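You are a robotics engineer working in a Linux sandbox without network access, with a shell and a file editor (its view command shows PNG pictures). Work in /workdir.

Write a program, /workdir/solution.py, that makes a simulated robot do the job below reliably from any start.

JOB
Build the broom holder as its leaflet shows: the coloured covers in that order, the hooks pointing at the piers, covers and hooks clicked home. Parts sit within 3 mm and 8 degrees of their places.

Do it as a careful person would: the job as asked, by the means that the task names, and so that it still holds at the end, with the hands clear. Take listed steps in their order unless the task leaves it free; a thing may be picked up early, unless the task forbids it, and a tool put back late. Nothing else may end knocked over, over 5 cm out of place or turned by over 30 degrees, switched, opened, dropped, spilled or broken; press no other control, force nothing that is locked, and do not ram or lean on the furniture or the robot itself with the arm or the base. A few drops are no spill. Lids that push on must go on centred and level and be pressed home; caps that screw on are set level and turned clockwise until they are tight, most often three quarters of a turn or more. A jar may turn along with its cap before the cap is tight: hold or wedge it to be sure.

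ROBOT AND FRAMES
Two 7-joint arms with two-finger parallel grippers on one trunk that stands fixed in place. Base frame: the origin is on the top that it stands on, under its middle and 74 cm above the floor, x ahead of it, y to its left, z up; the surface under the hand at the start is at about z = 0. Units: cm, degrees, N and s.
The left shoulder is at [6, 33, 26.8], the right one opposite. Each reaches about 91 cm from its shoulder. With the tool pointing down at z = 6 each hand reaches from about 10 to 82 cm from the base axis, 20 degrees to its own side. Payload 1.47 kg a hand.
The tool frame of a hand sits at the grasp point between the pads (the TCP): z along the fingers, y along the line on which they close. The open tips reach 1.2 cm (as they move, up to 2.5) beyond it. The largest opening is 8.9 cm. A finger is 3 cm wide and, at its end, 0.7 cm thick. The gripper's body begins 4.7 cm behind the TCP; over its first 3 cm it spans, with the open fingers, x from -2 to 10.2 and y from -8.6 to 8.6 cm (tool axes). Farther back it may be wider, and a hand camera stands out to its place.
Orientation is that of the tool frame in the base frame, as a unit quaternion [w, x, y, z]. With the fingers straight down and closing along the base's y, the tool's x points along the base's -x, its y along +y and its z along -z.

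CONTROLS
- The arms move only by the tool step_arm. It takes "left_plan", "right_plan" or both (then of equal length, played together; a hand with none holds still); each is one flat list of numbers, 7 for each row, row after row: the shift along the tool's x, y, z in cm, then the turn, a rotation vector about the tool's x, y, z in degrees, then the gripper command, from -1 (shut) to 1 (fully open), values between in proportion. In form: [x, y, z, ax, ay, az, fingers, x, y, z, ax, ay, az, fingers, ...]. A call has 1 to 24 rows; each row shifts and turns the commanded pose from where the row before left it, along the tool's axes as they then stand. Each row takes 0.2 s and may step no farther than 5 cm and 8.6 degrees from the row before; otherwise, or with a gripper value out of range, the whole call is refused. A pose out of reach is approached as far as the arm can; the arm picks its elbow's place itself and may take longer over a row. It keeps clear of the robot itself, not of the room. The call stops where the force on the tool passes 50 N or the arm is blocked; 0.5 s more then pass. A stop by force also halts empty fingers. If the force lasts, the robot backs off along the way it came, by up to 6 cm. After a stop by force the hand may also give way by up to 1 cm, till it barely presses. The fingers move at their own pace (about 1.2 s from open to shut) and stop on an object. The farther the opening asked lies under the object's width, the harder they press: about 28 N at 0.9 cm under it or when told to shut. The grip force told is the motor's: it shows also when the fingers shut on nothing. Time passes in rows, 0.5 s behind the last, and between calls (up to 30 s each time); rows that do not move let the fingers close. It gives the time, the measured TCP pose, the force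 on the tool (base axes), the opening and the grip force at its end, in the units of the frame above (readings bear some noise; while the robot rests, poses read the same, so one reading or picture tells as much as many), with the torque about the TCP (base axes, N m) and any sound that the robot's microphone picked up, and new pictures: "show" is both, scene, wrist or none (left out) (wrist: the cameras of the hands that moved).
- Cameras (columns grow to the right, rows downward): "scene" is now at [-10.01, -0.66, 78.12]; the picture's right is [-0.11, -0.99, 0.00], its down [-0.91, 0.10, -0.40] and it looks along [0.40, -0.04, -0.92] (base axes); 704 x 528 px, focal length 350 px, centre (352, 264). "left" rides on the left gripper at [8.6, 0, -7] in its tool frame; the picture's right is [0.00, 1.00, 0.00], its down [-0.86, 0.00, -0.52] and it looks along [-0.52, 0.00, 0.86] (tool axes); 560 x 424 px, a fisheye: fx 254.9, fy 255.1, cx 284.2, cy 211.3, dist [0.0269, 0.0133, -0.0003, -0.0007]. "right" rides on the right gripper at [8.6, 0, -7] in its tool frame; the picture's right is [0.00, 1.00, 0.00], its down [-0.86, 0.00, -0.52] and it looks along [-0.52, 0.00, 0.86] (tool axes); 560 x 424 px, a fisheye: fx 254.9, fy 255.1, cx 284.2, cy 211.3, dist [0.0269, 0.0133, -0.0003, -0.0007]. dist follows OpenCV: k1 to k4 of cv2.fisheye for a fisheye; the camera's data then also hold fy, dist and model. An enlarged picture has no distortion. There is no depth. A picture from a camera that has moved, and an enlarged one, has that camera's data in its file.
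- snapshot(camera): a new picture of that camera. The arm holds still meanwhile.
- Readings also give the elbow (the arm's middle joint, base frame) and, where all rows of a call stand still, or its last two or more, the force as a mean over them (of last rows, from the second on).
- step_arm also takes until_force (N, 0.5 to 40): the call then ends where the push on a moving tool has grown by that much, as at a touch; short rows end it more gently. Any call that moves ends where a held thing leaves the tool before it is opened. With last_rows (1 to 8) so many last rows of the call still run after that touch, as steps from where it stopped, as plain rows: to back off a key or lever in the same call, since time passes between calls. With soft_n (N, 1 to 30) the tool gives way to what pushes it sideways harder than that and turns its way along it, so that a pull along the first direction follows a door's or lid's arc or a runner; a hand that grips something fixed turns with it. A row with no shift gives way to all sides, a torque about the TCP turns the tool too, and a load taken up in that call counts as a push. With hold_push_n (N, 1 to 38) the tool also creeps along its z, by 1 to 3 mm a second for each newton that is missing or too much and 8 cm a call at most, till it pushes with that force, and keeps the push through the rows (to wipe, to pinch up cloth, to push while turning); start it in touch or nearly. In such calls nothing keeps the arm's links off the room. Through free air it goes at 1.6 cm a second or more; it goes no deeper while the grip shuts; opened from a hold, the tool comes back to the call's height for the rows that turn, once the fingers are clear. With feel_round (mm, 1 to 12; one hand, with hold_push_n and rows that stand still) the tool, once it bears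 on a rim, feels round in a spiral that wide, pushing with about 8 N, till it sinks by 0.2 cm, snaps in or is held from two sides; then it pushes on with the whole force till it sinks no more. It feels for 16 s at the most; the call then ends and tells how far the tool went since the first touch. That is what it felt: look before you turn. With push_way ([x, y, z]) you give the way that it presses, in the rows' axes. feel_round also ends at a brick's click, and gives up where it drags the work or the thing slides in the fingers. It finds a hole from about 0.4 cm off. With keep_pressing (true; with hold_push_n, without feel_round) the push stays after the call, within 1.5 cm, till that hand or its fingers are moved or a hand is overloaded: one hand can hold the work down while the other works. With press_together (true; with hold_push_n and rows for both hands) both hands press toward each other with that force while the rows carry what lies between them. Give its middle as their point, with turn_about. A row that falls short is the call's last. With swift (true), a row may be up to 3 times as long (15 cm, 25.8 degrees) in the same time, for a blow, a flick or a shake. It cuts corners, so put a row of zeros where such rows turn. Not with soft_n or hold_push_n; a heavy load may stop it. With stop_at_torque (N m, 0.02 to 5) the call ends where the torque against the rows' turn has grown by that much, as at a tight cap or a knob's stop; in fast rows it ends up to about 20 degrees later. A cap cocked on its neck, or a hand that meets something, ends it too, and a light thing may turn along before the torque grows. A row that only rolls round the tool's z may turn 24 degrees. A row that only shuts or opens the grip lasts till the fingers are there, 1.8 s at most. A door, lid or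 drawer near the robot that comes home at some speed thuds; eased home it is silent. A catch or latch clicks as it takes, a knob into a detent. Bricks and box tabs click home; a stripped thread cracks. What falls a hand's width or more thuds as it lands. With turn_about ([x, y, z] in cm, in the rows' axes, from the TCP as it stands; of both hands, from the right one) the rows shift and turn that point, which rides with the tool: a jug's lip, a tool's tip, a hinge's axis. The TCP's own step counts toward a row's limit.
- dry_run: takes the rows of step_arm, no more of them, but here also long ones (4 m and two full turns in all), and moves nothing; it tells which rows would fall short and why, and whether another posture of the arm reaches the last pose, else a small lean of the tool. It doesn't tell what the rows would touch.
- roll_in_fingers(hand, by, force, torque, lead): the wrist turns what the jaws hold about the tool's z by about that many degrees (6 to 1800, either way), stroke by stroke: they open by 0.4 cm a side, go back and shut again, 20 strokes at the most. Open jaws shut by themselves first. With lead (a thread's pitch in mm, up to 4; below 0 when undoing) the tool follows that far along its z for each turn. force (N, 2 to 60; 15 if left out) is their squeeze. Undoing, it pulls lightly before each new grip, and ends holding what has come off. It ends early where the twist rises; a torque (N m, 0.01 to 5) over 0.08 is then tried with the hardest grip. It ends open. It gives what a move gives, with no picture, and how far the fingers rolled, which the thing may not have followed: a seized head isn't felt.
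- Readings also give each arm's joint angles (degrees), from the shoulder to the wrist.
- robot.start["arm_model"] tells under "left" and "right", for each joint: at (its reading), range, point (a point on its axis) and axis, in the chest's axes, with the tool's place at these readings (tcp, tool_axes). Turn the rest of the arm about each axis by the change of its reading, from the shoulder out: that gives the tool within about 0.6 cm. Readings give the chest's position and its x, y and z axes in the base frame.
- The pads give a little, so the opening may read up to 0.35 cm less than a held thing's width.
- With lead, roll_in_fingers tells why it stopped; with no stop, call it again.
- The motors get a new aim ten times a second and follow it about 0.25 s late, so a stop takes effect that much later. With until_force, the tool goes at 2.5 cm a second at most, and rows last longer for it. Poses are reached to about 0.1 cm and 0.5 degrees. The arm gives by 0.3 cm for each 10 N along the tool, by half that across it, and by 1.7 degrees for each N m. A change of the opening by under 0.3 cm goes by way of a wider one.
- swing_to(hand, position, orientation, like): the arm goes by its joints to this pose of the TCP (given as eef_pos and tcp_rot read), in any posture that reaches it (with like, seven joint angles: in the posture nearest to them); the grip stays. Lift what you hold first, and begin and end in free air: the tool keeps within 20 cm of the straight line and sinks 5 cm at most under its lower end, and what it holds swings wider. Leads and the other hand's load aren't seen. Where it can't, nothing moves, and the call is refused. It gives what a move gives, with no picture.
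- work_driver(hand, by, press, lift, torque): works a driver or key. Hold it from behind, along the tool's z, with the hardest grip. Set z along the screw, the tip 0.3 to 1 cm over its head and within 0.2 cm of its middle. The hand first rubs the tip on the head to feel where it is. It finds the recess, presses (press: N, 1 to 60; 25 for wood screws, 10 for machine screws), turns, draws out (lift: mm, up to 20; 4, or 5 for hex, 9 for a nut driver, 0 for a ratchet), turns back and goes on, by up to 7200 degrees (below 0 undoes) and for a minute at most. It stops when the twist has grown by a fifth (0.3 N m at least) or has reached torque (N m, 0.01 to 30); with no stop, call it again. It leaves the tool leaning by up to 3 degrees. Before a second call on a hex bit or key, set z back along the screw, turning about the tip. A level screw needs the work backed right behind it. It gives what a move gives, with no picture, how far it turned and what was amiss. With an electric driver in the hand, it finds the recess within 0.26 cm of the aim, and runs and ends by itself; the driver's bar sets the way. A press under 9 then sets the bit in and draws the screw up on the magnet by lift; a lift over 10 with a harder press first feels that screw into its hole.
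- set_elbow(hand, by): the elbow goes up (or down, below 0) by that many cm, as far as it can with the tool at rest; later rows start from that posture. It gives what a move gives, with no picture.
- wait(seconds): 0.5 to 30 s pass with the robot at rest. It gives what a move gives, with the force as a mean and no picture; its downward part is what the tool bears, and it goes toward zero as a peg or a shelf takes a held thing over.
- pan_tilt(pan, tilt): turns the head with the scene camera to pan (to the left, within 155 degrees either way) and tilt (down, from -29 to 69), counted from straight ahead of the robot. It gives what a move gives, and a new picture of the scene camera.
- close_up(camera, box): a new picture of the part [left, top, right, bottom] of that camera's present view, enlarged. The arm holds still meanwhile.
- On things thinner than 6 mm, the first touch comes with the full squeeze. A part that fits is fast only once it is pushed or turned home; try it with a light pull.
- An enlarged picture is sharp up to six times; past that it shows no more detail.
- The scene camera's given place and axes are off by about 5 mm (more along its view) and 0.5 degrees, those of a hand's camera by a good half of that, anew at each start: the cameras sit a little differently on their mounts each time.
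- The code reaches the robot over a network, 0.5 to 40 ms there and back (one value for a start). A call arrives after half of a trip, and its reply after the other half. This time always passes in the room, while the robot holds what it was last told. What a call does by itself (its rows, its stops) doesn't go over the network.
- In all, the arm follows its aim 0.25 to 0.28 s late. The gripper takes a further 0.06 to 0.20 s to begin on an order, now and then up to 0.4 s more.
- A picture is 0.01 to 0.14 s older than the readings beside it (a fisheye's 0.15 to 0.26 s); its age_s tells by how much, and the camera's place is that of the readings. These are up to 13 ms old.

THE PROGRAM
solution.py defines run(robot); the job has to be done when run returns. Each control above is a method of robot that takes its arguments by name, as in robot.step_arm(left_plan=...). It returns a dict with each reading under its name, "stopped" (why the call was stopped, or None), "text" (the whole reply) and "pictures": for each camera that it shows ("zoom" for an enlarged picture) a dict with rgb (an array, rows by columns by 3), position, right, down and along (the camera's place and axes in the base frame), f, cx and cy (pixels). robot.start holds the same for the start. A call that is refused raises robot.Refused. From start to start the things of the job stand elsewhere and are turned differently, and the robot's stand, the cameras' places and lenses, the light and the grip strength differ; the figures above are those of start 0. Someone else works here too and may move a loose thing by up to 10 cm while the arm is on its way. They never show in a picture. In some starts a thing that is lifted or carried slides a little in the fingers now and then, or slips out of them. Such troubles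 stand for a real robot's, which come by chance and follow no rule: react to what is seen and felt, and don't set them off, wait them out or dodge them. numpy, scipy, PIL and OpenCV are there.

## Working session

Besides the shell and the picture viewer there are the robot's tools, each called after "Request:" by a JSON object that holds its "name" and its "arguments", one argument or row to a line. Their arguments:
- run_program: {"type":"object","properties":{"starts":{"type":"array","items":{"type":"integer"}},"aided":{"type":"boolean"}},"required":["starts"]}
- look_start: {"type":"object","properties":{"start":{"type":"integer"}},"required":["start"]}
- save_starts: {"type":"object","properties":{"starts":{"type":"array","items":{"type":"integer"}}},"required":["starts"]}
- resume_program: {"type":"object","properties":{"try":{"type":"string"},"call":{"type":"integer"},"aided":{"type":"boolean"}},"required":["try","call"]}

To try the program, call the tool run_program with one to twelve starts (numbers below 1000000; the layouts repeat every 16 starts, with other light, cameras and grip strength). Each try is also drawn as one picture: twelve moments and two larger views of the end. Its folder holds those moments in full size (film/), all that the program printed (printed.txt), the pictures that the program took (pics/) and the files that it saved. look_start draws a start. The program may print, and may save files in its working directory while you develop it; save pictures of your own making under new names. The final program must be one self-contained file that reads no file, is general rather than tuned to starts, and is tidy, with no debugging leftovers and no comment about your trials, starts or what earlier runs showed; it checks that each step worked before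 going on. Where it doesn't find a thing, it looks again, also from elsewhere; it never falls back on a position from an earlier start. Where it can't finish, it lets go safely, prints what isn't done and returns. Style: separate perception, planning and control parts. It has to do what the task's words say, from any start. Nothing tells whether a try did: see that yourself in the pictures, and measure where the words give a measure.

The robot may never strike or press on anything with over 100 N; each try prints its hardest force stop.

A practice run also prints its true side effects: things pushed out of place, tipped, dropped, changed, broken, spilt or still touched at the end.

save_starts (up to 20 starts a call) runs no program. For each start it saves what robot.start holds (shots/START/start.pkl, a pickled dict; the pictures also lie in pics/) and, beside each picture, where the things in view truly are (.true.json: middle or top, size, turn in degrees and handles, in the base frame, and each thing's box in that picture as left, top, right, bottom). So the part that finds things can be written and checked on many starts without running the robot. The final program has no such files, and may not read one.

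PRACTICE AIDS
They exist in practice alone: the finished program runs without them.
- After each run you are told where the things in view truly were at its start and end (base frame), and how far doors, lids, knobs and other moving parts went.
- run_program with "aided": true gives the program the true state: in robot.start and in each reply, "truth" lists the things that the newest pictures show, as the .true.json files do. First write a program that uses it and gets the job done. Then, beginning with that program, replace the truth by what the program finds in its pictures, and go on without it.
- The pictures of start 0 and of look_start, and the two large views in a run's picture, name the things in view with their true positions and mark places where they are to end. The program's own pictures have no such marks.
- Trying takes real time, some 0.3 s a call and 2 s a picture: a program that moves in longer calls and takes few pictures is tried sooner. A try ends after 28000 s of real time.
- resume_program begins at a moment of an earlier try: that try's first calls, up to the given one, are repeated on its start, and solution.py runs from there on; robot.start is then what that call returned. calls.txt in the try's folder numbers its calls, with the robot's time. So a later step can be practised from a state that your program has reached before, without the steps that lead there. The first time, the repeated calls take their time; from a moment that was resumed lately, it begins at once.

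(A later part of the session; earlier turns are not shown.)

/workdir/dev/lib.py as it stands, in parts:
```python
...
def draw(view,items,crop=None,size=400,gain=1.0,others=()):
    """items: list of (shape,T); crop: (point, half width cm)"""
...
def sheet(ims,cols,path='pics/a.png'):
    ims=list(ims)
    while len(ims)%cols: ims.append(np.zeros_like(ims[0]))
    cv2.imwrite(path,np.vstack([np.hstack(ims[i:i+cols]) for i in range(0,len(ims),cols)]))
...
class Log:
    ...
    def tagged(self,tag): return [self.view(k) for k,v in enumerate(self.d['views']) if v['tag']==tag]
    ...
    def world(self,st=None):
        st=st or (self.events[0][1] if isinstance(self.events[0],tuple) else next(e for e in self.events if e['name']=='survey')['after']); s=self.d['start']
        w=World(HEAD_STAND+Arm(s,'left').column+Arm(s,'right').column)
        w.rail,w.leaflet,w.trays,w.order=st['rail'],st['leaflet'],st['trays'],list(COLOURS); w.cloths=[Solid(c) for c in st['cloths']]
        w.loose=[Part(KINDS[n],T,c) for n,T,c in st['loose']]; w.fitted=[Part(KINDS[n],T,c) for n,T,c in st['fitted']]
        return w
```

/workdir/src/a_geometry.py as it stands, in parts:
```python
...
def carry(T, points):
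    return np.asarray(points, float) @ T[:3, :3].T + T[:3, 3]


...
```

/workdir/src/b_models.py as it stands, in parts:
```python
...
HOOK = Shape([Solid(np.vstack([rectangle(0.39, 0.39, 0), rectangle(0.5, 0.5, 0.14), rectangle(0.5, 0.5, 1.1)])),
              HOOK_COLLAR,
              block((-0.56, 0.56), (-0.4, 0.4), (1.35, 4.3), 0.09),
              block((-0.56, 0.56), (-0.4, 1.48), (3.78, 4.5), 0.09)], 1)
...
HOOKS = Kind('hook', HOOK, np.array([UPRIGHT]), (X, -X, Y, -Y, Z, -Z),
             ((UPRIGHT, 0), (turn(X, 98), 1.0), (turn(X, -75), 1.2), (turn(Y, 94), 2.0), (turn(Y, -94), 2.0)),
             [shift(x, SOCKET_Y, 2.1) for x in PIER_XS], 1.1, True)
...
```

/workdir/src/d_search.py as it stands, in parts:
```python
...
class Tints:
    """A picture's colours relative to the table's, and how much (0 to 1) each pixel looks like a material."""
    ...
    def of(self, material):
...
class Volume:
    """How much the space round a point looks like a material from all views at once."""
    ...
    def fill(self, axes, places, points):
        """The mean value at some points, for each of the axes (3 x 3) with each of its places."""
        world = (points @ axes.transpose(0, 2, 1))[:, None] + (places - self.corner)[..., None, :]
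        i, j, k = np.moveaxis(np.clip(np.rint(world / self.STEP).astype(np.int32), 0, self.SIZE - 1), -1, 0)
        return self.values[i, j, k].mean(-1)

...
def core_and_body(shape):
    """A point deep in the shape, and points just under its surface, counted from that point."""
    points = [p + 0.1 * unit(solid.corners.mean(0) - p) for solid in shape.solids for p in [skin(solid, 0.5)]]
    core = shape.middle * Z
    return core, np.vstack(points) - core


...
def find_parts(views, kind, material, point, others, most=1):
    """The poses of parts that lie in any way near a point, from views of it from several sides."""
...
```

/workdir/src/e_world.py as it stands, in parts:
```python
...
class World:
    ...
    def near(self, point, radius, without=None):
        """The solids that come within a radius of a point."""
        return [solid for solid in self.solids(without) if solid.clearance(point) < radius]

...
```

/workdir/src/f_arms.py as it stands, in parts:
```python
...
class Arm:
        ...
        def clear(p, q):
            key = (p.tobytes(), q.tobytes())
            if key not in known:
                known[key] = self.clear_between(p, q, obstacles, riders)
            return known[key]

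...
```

View /workdir/runs/010_start108/film.png

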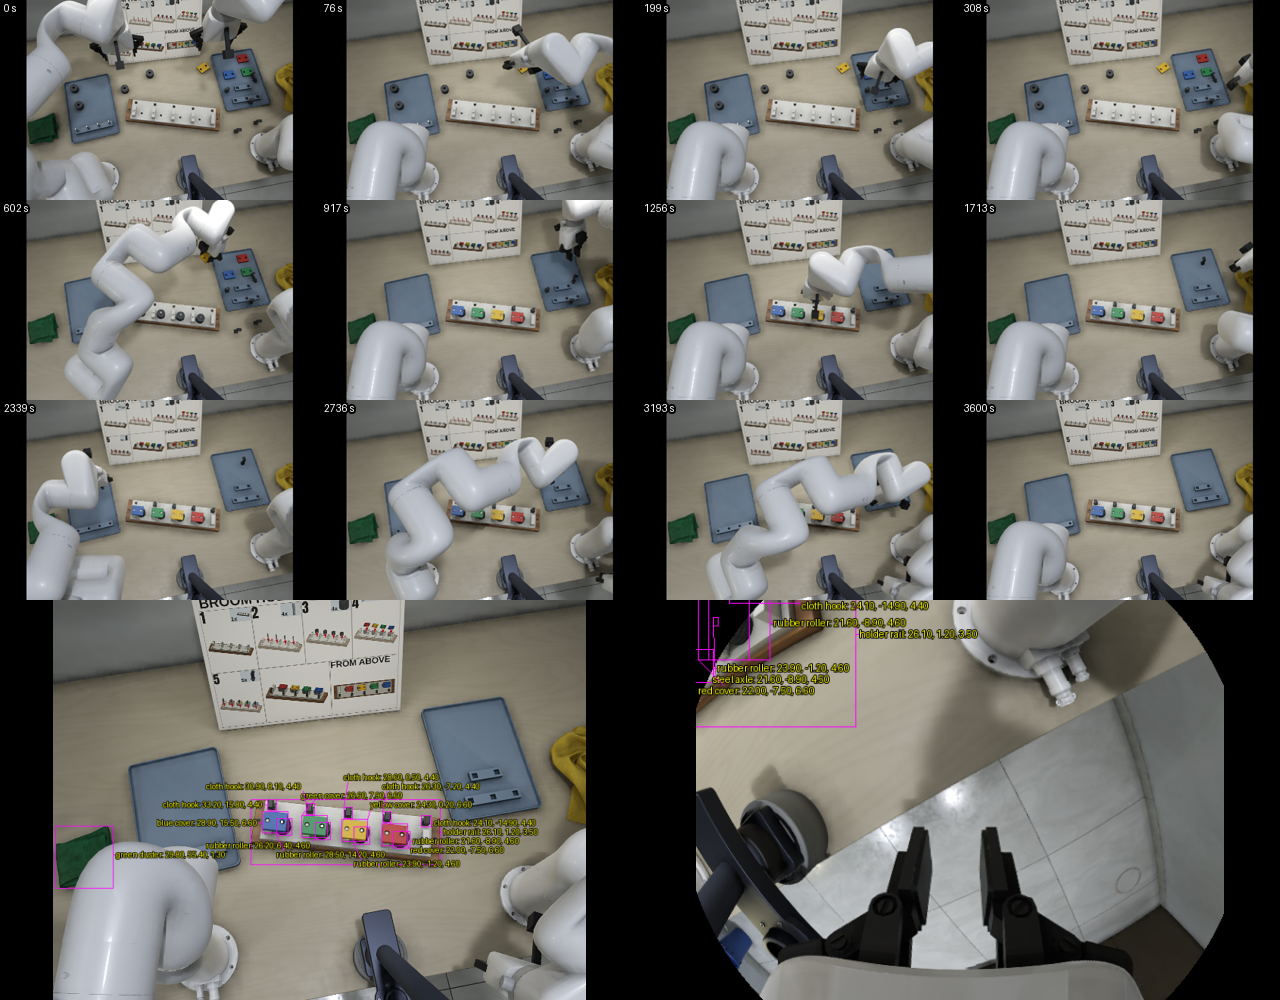

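```bash
cd /workdir && cut -c1-170 runs/010_start108/trace.txt | tail -n +151 | grep -v -E "no travel|REFUSED" | head -130; grep -c "no travel" runs/010_start108/trace.txt;  grep -c REFUSED runs/010_start108/trace.txt; grep REFUSED runs/010_start108/trace.txt | cut -c1-300 | head -5; tail -3 runs/010_start108/trace.txt
```

```text
[1012 c455 v113]       heard: snap
[1012 c455 v113]       touch step_arm 4.0 [27.01  8.67  8.64] F [1.1, -0.9, -1.1]
[1012 c455 v113]   push#131 right T[26.99  8.72  8.63] True -> 0.00
[1018 c459 v114]   sits_home#132  green cover@[6.5 1.4 6.6] -> True d[-0.04 -0.08 -0.15  0.21 -0.11  0.26] share 0.89
[1018 c459 v114] fit_one#133 hook
[1032 c462 v114]  approach#134 hook@[ 14.6 -23.2   2.3]  -> right grip(w1.1 c0.51) at[ 14.86 -22.27   4.67] tilt29
[1032 c462 v114]  pick#135 hook@[ 14.6 -23.2   2.3] right grip(w1.1 c0.51) at[ 14.86 -22.27   4.67] tilt29
[1035 c464 v115]   confirm#136 right hook@[ 14.6 -23.2   2.3] -> d[-0.06  0.09 -0.87] share 0.73
[1046 c467 v115]  insert#137 right
[1049 c469 v115]   bring#138 right  -> T[ 24.46 -14.98   2.1 ]
[1052 c471 v116]   sight_rail#139 right -> d[0.01 0.11 0.1 ] share 0.91
[1056 c472 v117]   sight_load#140 right -> d[ 0.06  0.01 -0.03 -0.85 -0.88  0.08] share 0.74 n1 w1.2 tilt30
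[1064 c474 v117]       heard: snap
[1064 c474 v117]       touch step_arm 4.0 [ 25.08 -15.23   6.88] F [0.6, -0.9, -1.7]
[1064 c474 v117]   push#141 right T[ 25.1  -15.14   6.84] True -> 0.00
[1072 c478 v118]   sits_home#142  hook@[-16.   -2.7   4.4] -> True d[ 0.01 -0.01 -0.    0.31  0.33  0.21] share 0.85
[1072 c478 v118] fit_one#143 hook
[1099 c485 v118]    cannot glide left [ 16.85 -31.22   4.67]
[1114 c492 v118]    cannot glide right [ 16.85 -31.22   4.67]
[1119 c495 v118]    cannot glide right [ 16.85 -31.22   4.67]
[1124 c497 v118]    cannot glide right [ 16.88 -30.98   4.85]
[1141 c505 v118]    cannot glide left [ 16.88 -30.98   4.85]
[1141 c505 v118]  approach#144 hook@[ 16.7 -32.2   2.3]  -> 
[1142 c505 v118]  approach#145 hook@[ 36.8 -37.8   1.6]  -> 
[1212 c511 v118]  approach#146 hook@[ 16.7 -32.2   2.3]  -> right grip(w1.9 c1.04) at[ 17.68 -32.57   5.83] tilt31
[1212 c511 v118]  pick#147 hook@[ 16.7 -32.2   2.3] right grip(w1.9 c1.04) at[ 17.68 -32.57   5.83] tilt31
[1215 c513 v119]   confirm#148 right hook@[ 16.7 -32.2   2.3] -> d[-0.01  0.02 -1.9 ] share 0.78
[1231 c517 v119]  put_down#149 right 
[1246 c519 v119]   bring#150 right   -> T[ 18.17 -62.71   0.  ]
[1251 c521 v120]   sight_load#151 right -> d[-0.14  0.02 -0.04  0.46  2.07  0.  ] share 0.66 n21 w1.9 tilt30
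[1257 c523 v120]       touch step_arm 2.5 [ 18.82 -63.73   5.95] F [0.8, 0.2, -0.3]
[1293 c537 v124]   inspect#152 [ 18.   -63.     2.25] black -> hook@[ 18.3 -63.2   2.3][1.0] best 0.52
[1293 c537 v124] fit_one#153 hook
[1299 c540 v124]  approach#154 hook@[ 18.3 -63.2   2.3]  -> right grip(w1.1 c0.47) at[ 18.14 -63.23   4.83] tilt3
[1299 c540 v124]  pick#155 hook@[ 18.3 -63.2   2.3] right grip(w1.1 c0.47) at[ 18.14 -63.23   4.83] tilt3
[1302 c542 v125]   confirm#156 right hook@[ 18.3 -63.2   2.3] -> d[0.05 0.09 0.1 ] share 0.62
[1312 c545 v125]  insert#157 right
[1320 c548 v125]   bring#158 right  -> T[26.78 -7.21  2.1 ]
[1323 c550 v126]   sight_rail#159 right -> d[-0.01 -0.05 -0.16] share 0.85
[1325 c551 v127]   sight_load#160 right -> d[-0.21  0.08 -0.06  0.4   3.77  0.12] share 0.80 n1 w1.2 tilt0
[1334 c553 v127]       heard: snap
[1334 c553 v127]       touch step_arm 4.0 [26.37 -7.25  7.07] F [0.4, -0.1, -1.3]
[1334 c553 v127]   push#161 right T[26.4  -7.24  7.07] True -> 0.00
[1342 c557 v128]   sits_home#162  hook@[-8.  -2.7  4.4] -> True d[ 0.    0.03  0.03  0.32  0.76 -0.3 ] share 0.84
[1342 c557 v128] fit_one#163 hook
[1343 c557 v128]  approach#164 hook@[ 36.8 -37.8   1.6]  -> 
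[1352 c560 v128]  approach#165 hook@[ 36.8 -37.8   1.6]  -> right grip(w1.9 c1.03) at[ 39.13 -37.06   3.91] tilt26
[1352 c560 v128]  pick#166 hook@[ 36.8 -37.8   1.6] right grip(w1.9 c1.03) at[ 39.13 -37.06   3.91] tilt26
[1381 c574 v133]   inspect#168 [ 36.77 -37.79   1.58] black -> [] best 0.49
[1381 c574 v133]   confirm#167 SETBACK the hook was not where it had been [0.41, 0.49, 0.37]
[1381 c574 v133]   pick#166 SETBACK the hook was not where it had been [0.41, 0.49, 0.37]
[1381 c574 v133]  fit_one#163 SETBACK the hook was not where it had been [0.41, 0.49, 0.37]
[1381 c574 v133] fit_one#169 hook
[1381 c574 v133]  survey#170 
[1514 c626 v149]   inspect#171 [ 25.75 -32.75   2.21] black -> [] best 0.49
[1542 c639 v153]   inspect#172 [ 35.5  -37.25   1.91] black -> [] best 0.57
[1567 c651 v157]   inspect#173 [ 32.75 -23.75   2.33] black -> hook@[ 32.6 -23.6   2.7][1.0] best 0.55
[1593 c663 v161]   inspect#174 [ 37.5  -39.     1.89] black -> [] best 0.57
[1620 c675 v165]   inspect#175 [ 34.   -41.75   1.92] black -> [] best 0.31
[1642 c687 v169]   inspect#176 [ 26.75 -41.5    1.79] black -> [] best 0.00
[1667 c699 v173]   inspect#177 [ 36.75 -41.5    1.67] black -> [] best 0.29
[1688 c711 v177]   inspect#178 [ 31.25 -41.5    1.84] black -> [] best 0.21
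[1716 c723 v181]   inspect#179 [ 39.5  -41.5    1.46] black -> [] best 0.31
[1750 c737 v185]   inspect#180 [ 23.75 -34.5    2.02] black -> hook@[ 25.9 -32.3   2.7][1.0] best 0.53
[1782 c750 v189]   inspect#181 [ 31.25 -21.5    1.38] black -> [] best 0.35
[1812 c764 v193]   inspect#182 [38.75 45.    1.4 ] black -> [] best 0.00
[1812 c764 v193]  survey#170 -> rail [26.17  1.16 -0.02] 73.3 ['red', 'yellow', 'green', 'blue'] {'axle': 0, 'roller': 0, 'cover': 0, 'hook': 2}
[1812 c764 v193] fit_one#183 hook
[1820 c769 v193]  approach#184 hook@[ 32.6 -23.6   2.7]  -> right grip(w1.1 c0.47) at[ 32.56 -23.51   5.27] tilt2
[1820 c769 v193]  pick#185 hook@[ 32.6 -23.6   2.7] right grip(w1.1 c0.47) at[ 32.56 -23.51   5.27] tilt2
[1822 c771 v194]   confirm#186 right hook@[ 32.6 -23.6   2.7] -> d[ 0.01  0.01 -0.29] share 0.84
[1835 c774 v194]  insert#187 right
[1839 c776 v194]   bring#188 right  -> T[29.05  0.29  2.08]
[1844 c778 v195]   sight_rail#189 right -> d[0.01 0.03 0.07] share 0.74
[1845 c779 v196]   sight_load#190 right -> d[ 0.01 -0.02 -0.1   0.48 -0.52  0.14] share 0.85 n1 w1.2 tilt0
[1854 c781 v196]       heard: snap
[1854 c781 v196]       touch step_arm 4.0 [28.7   0.42  6.95] F [0.1, -0.9, -1.4]
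[1854 c781 v196]   push#191 right T[28.75  0.49  6.93] True -> 0.00
[1860 c785 v197]   sits_home#192  hook@[ 0.  -2.7  4.4] -> True d[-0.02 -0.03  0.01 -0.43 -0.16 -0.04] share 0.76
[1860 c785 v197] fit_one#193 hook
[1877 c792 v197]  approach#194 hook@[ 25.9 -32.3   2.7]  -> left grip(w1.1 c0.47) at[ 25.87 -32.29   5.23] tilt1
[1877 c792 v197]  pick#195 hook@[ 25.9 -32.3   2.7] left grip(w1.1 c0.47) at[ 25.87 -32.29   5.23] tilt1
[1880 c794 v198]   confirm#196 left hook@[ 25.9 -32.3   2.7] -> d[-0.05 -0.03 -1.14] share 0.84
[1892 c797 v198]  insert#197 left
[1904 c799 v198]   bring#198 left  -> T[31.35  8.    2.1 ]
[1908 c801 v199]   sight_rail#199 left -> d[ 0.03 -0.04 -0.23] share 0.67
[1909 c802 v200]   sight_load#200 left -> d[ 0.06 -0.01 -0.08 -0.61 -1.   -0.07] share 0.79 n1 w1.2 tilt0
[1920 c804 v200]       heard: snap
[1920 c804 v200]       touch step_arm 4.0 [31.04  8.05  7.2 ] F [1.2, -0.8, -0.6]
[1920 c804 v200]   push#201 left T[31.07  8.    6.99] True -> 0.00
[1927 c808 v201]   sits_home#202  hook@[ 8.  -2.7  4.4] -> True d[ 0.    0.05 -0.11 -0.65 -0.35  0.12] share 0.77
[1927 c808 v201] fit_one#203 hook
[1927 c808 v201]  survey#204 
[2060 c858 v217]   inspect#205 [ 35.5  -37.25   1.98] black -> [] best 0.57
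[2084 c870 v221]   inspect#206 [ 37.75 -38.75   1.81] black -> hook@[ 36.1 -37.9   1.1][-0.05] best 0.60
[2084 c870 v221]  survey#204 -> rail [26.16  1.28 -0.03] 73.3 ['red', 'yellow', 'green', 'blue'] {'axle': 0, 'roller': 0, 'cover': 0, 'hook': 1}
[2084 c870 v221] fit_one#207 hook
[2085 c870 v221]  approach#208 hook@[ 36.1 -37.9   1.1]  -> 
[2098 c873 v221]  approach#209 hook@[ 36.1 -37.9   1.1]  -> right grip(w0.8 c1.71) at[ 37.22 -38.22   3.92] tilt33
[2098 c873 v221]  pick#210 hook@[ 36.1 -37.9   1.1] right grip(w0.8 c1.71) at[ 37.22 -38.22   3.92] tilt33
[2101 c875 v222]   confirm#211 right hook@[ 36.1 -37.9   1.1] -> d[ 0.02  0.12 -0.2 ] share 0.79
[2115 c878 v222]  put_down#212 right 
[2130 c881 v222]   bring#213 right   -> T[ 44.66 -34.5    0.4 ]
[2132 c883 v223]   sight_load#214 right -> d[-0.02  0.01 -0.1  -0.34 -0.57 -0.09] share 0.90 n1 w0.8 tilt60
[2136 c885 v223]       touch step_arm 2.5 [ 44.7  -37.6    3.62] F [-0.1, -0.3, -0.1]
[2163 c900 v227]   inspect#215 [ 45.   -34.5    2.65] black -> [] best 0.56
[2163 c900 v227] fit_one#216 hook
[2163 c900 v227]  survey#217 
[2266 c956 v243]   inspect#218 [ -3.75 -32.5    2.54] black -> [] best 0.00
[2290 c969 v247]   inspect#219 [ 44.75 -34.75   2.08] black -> [] best 0.52
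[2308 c982 v251]   inspect#220 [ -4.   -63.     2.89] black -> [] best 0.00
[2323 c994 v255]   inspect#221 [ -4.   -72.75   2.68] black -> [] best 0.00
[2338 c1006 v259]   inspect#222 [ -4.   -66.5    2.81] black -> [] best 0.00
[2355 c1018 v263]   inspect#223 [ -4.   -70.     2.81] black -> [] best 0.00
[2377 c1032 v267]   inspect#224 [ -2.75 -35.     1.89] black -> [] best 0.00
[2400 c1042 v268]   inspect#225 [ -2.75 -30.     2.96] black -> [] best 0.00
[2424 c1055 v272]   inspect#226 [ 38.   -41.5    1.65] black -> [] best 0.24
[2444 c1067 v276]   inspect#227 [ 34.5  -41.5    1.62] black -> [] best 0.00
[2461 c1079 v280]   inspect#228 [ 40.75 -41.5    1.39] black -> [] best 0.00
[2479 c1091 v284]   inspect#229 [ 31.75 -41.5    1.54] black -> [] best 0.00
[2479 c1091 v284]  survey#217 -> rail [26.13  1.27 -0.05] 73.3 ['red', 'yellow', 'green', 'blue'] {'axle': 0, 'roller': 0, 'cover': 0, 'hook': 0}
[2479 c1091 v284] fit_one#230 hook
[2479 c1091 v284]  survey#231 
[2583 c1142 v300]   inspect#232 [ 44.75 -34.75   2.11] black -> [] best 0.52
[2602 c1154 v304]   inspect#233 [ 42.75 -41.5    1.61] black -> [] best 0.00
[2622 c1166 v308]   inspect#234 [ 39.25 -41.5    1.59] black -> [] best 0.00
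[2641 c1178 v312]   inspect#235 [ 36.5  -41.5    1.63] black -> [] best 0.00
[2662 c1190 v316]   inspect#236 [ 33.75 -41.5    1.54] black -> [] best 0.00
[2683 c1202 v320]   inspect#237 [ -4.   -62.25   2.53] black -> [] best 0.00
[2704 c1215 v324]   inspect#238 [ -4.  -55.5   2.3] black -> [] best 0.00
528
14
[1099 c485 v118]  REFUSED swing_to left [ 17.6 -26.6  13. ] it found no way there; nothing moved
[1099 c485 v118]  REFUSED swing_to left [ 17.1 -23.9  19.2] it found no way there; nothing moved
[1103 c486 v118]  REFUSED swing_to left [ 17.6 -26.6  13. ] it found no way there; nothing moved
[2388 c1038 v268]   REFUSED swing_to right [ -0.8 -24.3  12.7] it found no way there; nothing moved
[2389 c1038 v268]   REFUSED swing_to right [ -0.8 -24.3  12.7] it found no way there; nothing moved
[4739 c2143 v595]   push#319 left T[34.22 15.55  6.82] True -> 0.00
[4745 c2147 v596]   sits_home#320  hook@[16.  -2.7  4.4] -> True d[ 0.01 -0.03  0.02  0.42  0.27  0.05] share 0.81
[4749 c2149 v596] END clicks 9 fitted 17 t 3599.9
```

```bash
cd /workdir && cut -c1-150 runs/010_start108/trace.txt | tail -n +151 | awk '/no travel/{n++; if(n<4)print; next}{if(n>3)print "   ...",n,"no travel"; n=0; print}' | grep -v "best 0.00" | tail -n +128 | head -90
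cat > dev/v2.py <<'E'
exec(open('/workdir/dev/lib.py').read())
import io,contextlib
L=Log(sys.argv[1]); ims=[]
_fit=fit_shape; F=[]
def fit_shape(*a,**k):
    r=_fit(*a,**k); F.append(r); return r
for n in sys.argv[2:]:
    ev=L.events[int(n)]; w=L.world(ev['before']); vs=L.tagged(ev['tag']); p=vs[0].point; t0=time.time(); F.clear()
    Ts=find_parts(vs,HOOKS,'dark',p,w.near(p,10),1)
    T,s=max(F,key=lambda f:f[1],default=(np.eye(4),0))
    V=Volume(vs,'dark',p,w.near(p,10)); core,body=core_and_body(HOOK)
    print(n,p.round(1),'%.1fs'%(time.time()-t0),'found',len(Ts),'share %.2f'%s,'fill %.2f'%V.fill(T[None,:3,:3],carry(T,core)[None,None],body)[0,0],carry(T,HOOK.middle).round(1),T[2,:3].round(2))
    for v in (vs*4)[:4]:
        ims.append(draw(v,[(HOOK,T)],(p,3.8),200,1.5)); t=Tints(v); im=v.image; v.image=np.dstack([t.of('dark')*255]*3); ims.append(draw(v,[],(p,3.8),200,1)); v.image=im
sheet(ims,8)
E
python3 dev/v2.py start108 2 4 5 8 168 215
```

```text
[2390 c1039 v268]     no travel right [ -5.42 -24.58  12.74]
[2391 c1039 v268]     no travel right [ -4.42 -27.91  14.14]
   ... 6 no travel
[2392 c1039 v268]   REFUSED swing_to right [ -0.8 -24.3  12.7] it found no way there; nothing moved
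[2393 c1040 v268]   REFUSED swing_to right [ -0.8 -24.3  12.7] it found no way there; nothing moved
[2393 c1040 v268]     no travel right [ -0.8  -24.28  12.74]
[2393 c1040 v268]     no travel right [ -5.42 -24.58  12.74]
[2397 c1042 v268]     no travel left [ -5.18 -28.99  13.74]
   ... 17 no travel
[2424 c1055 v272]   inspect#226 [ 38.   -41.5    1.65] black -> [] best 0.24
[2479 c1091 v284]  survey#217 -> rail [26.13  1.27 -0.05] 73.3 ['red', 'yellow', 'green', 'blue'] {'axle': 0, 'roller': 0, 'cover': 0, 'hook': 0}
[2479 c1091 v284] fit_one#230 hook
[2479 c1091 v284]  survey#231 
[2583 c1142 v300]   inspect#232 [ 44.75 -34.75   2.11] black -> [] best 0.52
[2771 c1254 v336]   inspect#241 [ 10.75 -39.5    2.36] black -> [] best 0.20
[2821 c1281 v344]   inspect#243 [  8.5  -41.     2.42] black -> [] best 0.19
[2821 c1281 v344]  survey#231 -> rail [26.1   1.31 -0.08] 73.4 ['red', 'yellow', 'green', 'blue'] {'axle': 0, 'roller': 0, 'cover': 0, 'hook': 0}
[2821 c1281 v344] fit_one#244 hook
[2821 c1281 v344]  survey#245 
[2940 c1333 v360]   inspect#246 [ 44.75 -34.75   2.1 ] black -> [] best 0.52
[2977 c1357 v368]   inspect#248 [ 31.   -41.5    1.82] black -> [] best 0.30
[3012 c1381 v376]   inspect#250 [ 36.5  -41.75   1.83] black -> [] best 0.29
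[3130 c1446 v396]   inspect#255 [ 10.5  -39.5    2.43] black -> [] best 0.22
[3130 c1446 v396]     no travel right [ -3.99 -28.77  13.47]
[3130 c1446 v396]     no travel right [ -4.16 -29.45  13.47]
[3131 c1446 v396]     no travel right [ -3.66 -28.16  13.47]
   ... 40 no travel
[3179 c1460 v400]  survey#245 -> rail [26.11  1.23 -0.07] 73.3 ['red', 'yellow', 'green', 'blue'] {'axle': 0, 'roller': 0, 'cover': 0, 'hook': 0}
[3179 c1460 v400] fit_one#258 hook
[3179 c1460 v400]  survey#259 
[3289 c1510 v416]   inspect#260 [ 44.75 -34.75   2.11] black -> [] best 0.57
[3479 c1608 v448]   inspect#268 [ 31.75 -41.5    1.36] black -> [] best 0.25
[3547 c1645 v460]  survey#259 -> rail [26.17  1.21 -0.07] 73.3 ['red', 'yellow', 'green', 'blue'] {'axle': 0, 'roller': 0, 'cover': 0, 'hook': 0}
[3547 c1645 v460] fit_one#272 hook
[3547 c1645 v460]  survey#273 
[3617 c1683 v472]     no travel right [ -6.66 -31.7   13.81]
[3617 c1683 v472]     no travel right [ -6.65 -32.4   13.81]
[3618 c1683 v472]     no travel right [ -6.49 -31.02  13.81]
   ... 11 no travel
[3662 c1703 v476]     no travel right [ 42.09 -34.45  13.29]
[3663 c1703 v476]     no travel right [ 42.26 -33.77  13.29]
[3663 c1703 v476]     no travel right [ 44.84 -35.26  13.6 ]
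   ... 27 no travel
[3704 c1717 v480]   inspect#275 [ 44.75 -34.75   2.11] black -> hook@[ 45.  -34.7   2.7][1.0] best 0.57
[3704 c1717 v480]  survey#273 -> rail [26.14  1.27 -0.1 ] 73.4 ['red', 'yellow', 'green', 'blue'] {'axle': 0, 'roller': 0, 'cover': 0, 'hook': 1}
[3704 c1717 v480] fit_one#276 hook
[3714 c1720 v480]    no travel right [ 44.95 -34.48  12.34]
[3715 c1720 v480]    no travel right [ 47.28 -34.52  12.62]
[3715 c1720 v480]    no travel right [ 42.28 -34.43  12.63]
   ... 9 no travel
[3733 c1722 v480]  REFUSED swing_to left [ 39.5 -34.4  13. ] it found no way there; nothing moved
[3733 c1722 v480]    no travel left [ 39.48 -34.37  12.74]
[3739 c1724 v480]    no travel right [ 39.48 -34.37  12.74]
[3739 c1724 v480]  approach#277 hook@[ 45.  -34.7   2.7]  -> 
[3740 c1724 v480]    no travel right [ 44.95 -34.48  12.34]
[3742 c1724 v480]    no travel right [ 42.59 -34.43  12.63]
[3743 c1724 v480]    no travel right [ 47.28 -34.52  12.62]
   ... 8 no travel
[3750 c1724 v480]  approach#278 hook@[ 45.  -34.7   2.7]  -> 
[3767 c1724 v480]    no travel right [ 14. -72.  30.]
[3767 c1724 v480]    no travel right [ 22. -68.  30.]
[3768 c1724 v480]    no travel right [ 30. -62.  30.]
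[3792 c1726 v480]  REFUSED swing_to left [ 38.4 -34.4  13. ] it found no way there; nothing moved
[3792 c1726 v480]    no travel left [ 38.43 -34.35  12.74]
[3819 c1728 v480]    no travel right [ 41.35 -34.41  12.63]
[3819 c1728 v480]    no travel right [ 14. -72.  30.]
   ... 5 no travel
[3825 c1730 v480]  REFUSED swing_to left [ 35.8 -34.3  12.9] it found no way there; nothing moved
[3825 c1730 v480]    no travel left [ 35.79 -34.31  12.65]
[3834 c1732 v480]    no travel right [ 38.43 -34.35  12.74]
[3835 c1732 v480]    no travel right [ 44.4  -45.43  12.64]
   ... 6 no travel
[3842 c1734 v480]  REFUSED swing_to left [ 38.4 -34.4  13. ] it found no way there; nothing moved
[3842 c1734 v480]    no travel left [ 38.43 -34.35  12.74]
[3842 c1734 v480]  REFUSED swing_to left [ 35.8 -34.3  12.9] it found no way there; nothing moved
[3843 c1735 v480]  REFUSED swing_to left [ 35.8 -34.3  12.9] it found no way there; nothing moved
[3843 c1735 v480]    no travel left [ 35.79 -34.31  12.65]
[3848 c1737 v480]    no travel right [ 44.87 -49.48  12.4 ]
[3848 c1737 v480]  approach#279 hook@[ 45.  -34.7   2.7]  -> 
[3848 c1737 v480]  fit_one#276 SETBACK no hook can be gripped []
[3848 c1737 v480] fit_one#280 hook
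[3848 c1737 v480]  survey#281 
[3848 c1737 v480]     no travel right [ 14. -72.  30.]
[3848 c1737 v480]     no travel right [ 22. -68.  30.]
[3848 c1737 v480]     no travel right [ 30. -62.  30.]
[3964 c1788 v496]   inspect#282 [ 44.75 -34.75   2.09] black -> [] best 0.53
[4110 c1860 v520]     no travel right [ -5.67 -18.91  13.87]
[4111 c1860 v520]     no travel right [ -6.16 -19.41  13.87]
[4111 c1860 v520]     no travel right [ -6.49 -20.02  13.87]
[4140 c1873 v524]     no travel right [ -1.84 -56.59  13.42]
2 [ 25.8 -32.8   2.2] 4.8s found 0 share 0.48 fill 0.80 [ 25.8 -32.3   2.7] [-0.02 -0.02  1.  ]
4 [ 36.  -37.8   2. ] 4.0s found 0 share 0.53 fill 0.75 [ 36.8 -37.8   1.6] [0.94 0.01 0.34]
5 [ 32.8 -23.5   2.3] 3.1s found 0 share 0.40 fill 0.68 [ 32.7 -23.7   2.8] [0.04 0.29 0.96]
8 [ 34.  -41.5   1.5] 3.0s found 1 share 0.63 fill 0.70 [ 36.8 -37.8   1.6] [0.94 0.06 0.33]
168 [ 36.8 -37.8   1.6] 3.8s found 0 share 0.49 fill 0.61 [ 36.2 -37.6   0.8] [ 0.04 -1.   -0.08]
215 [ 45.  -34.5   2.6] 4.0s found 0 share 0.56 fill 0.72 [ 45.1 -34.7   2.7] [0.01 0.01 1.  ]
```

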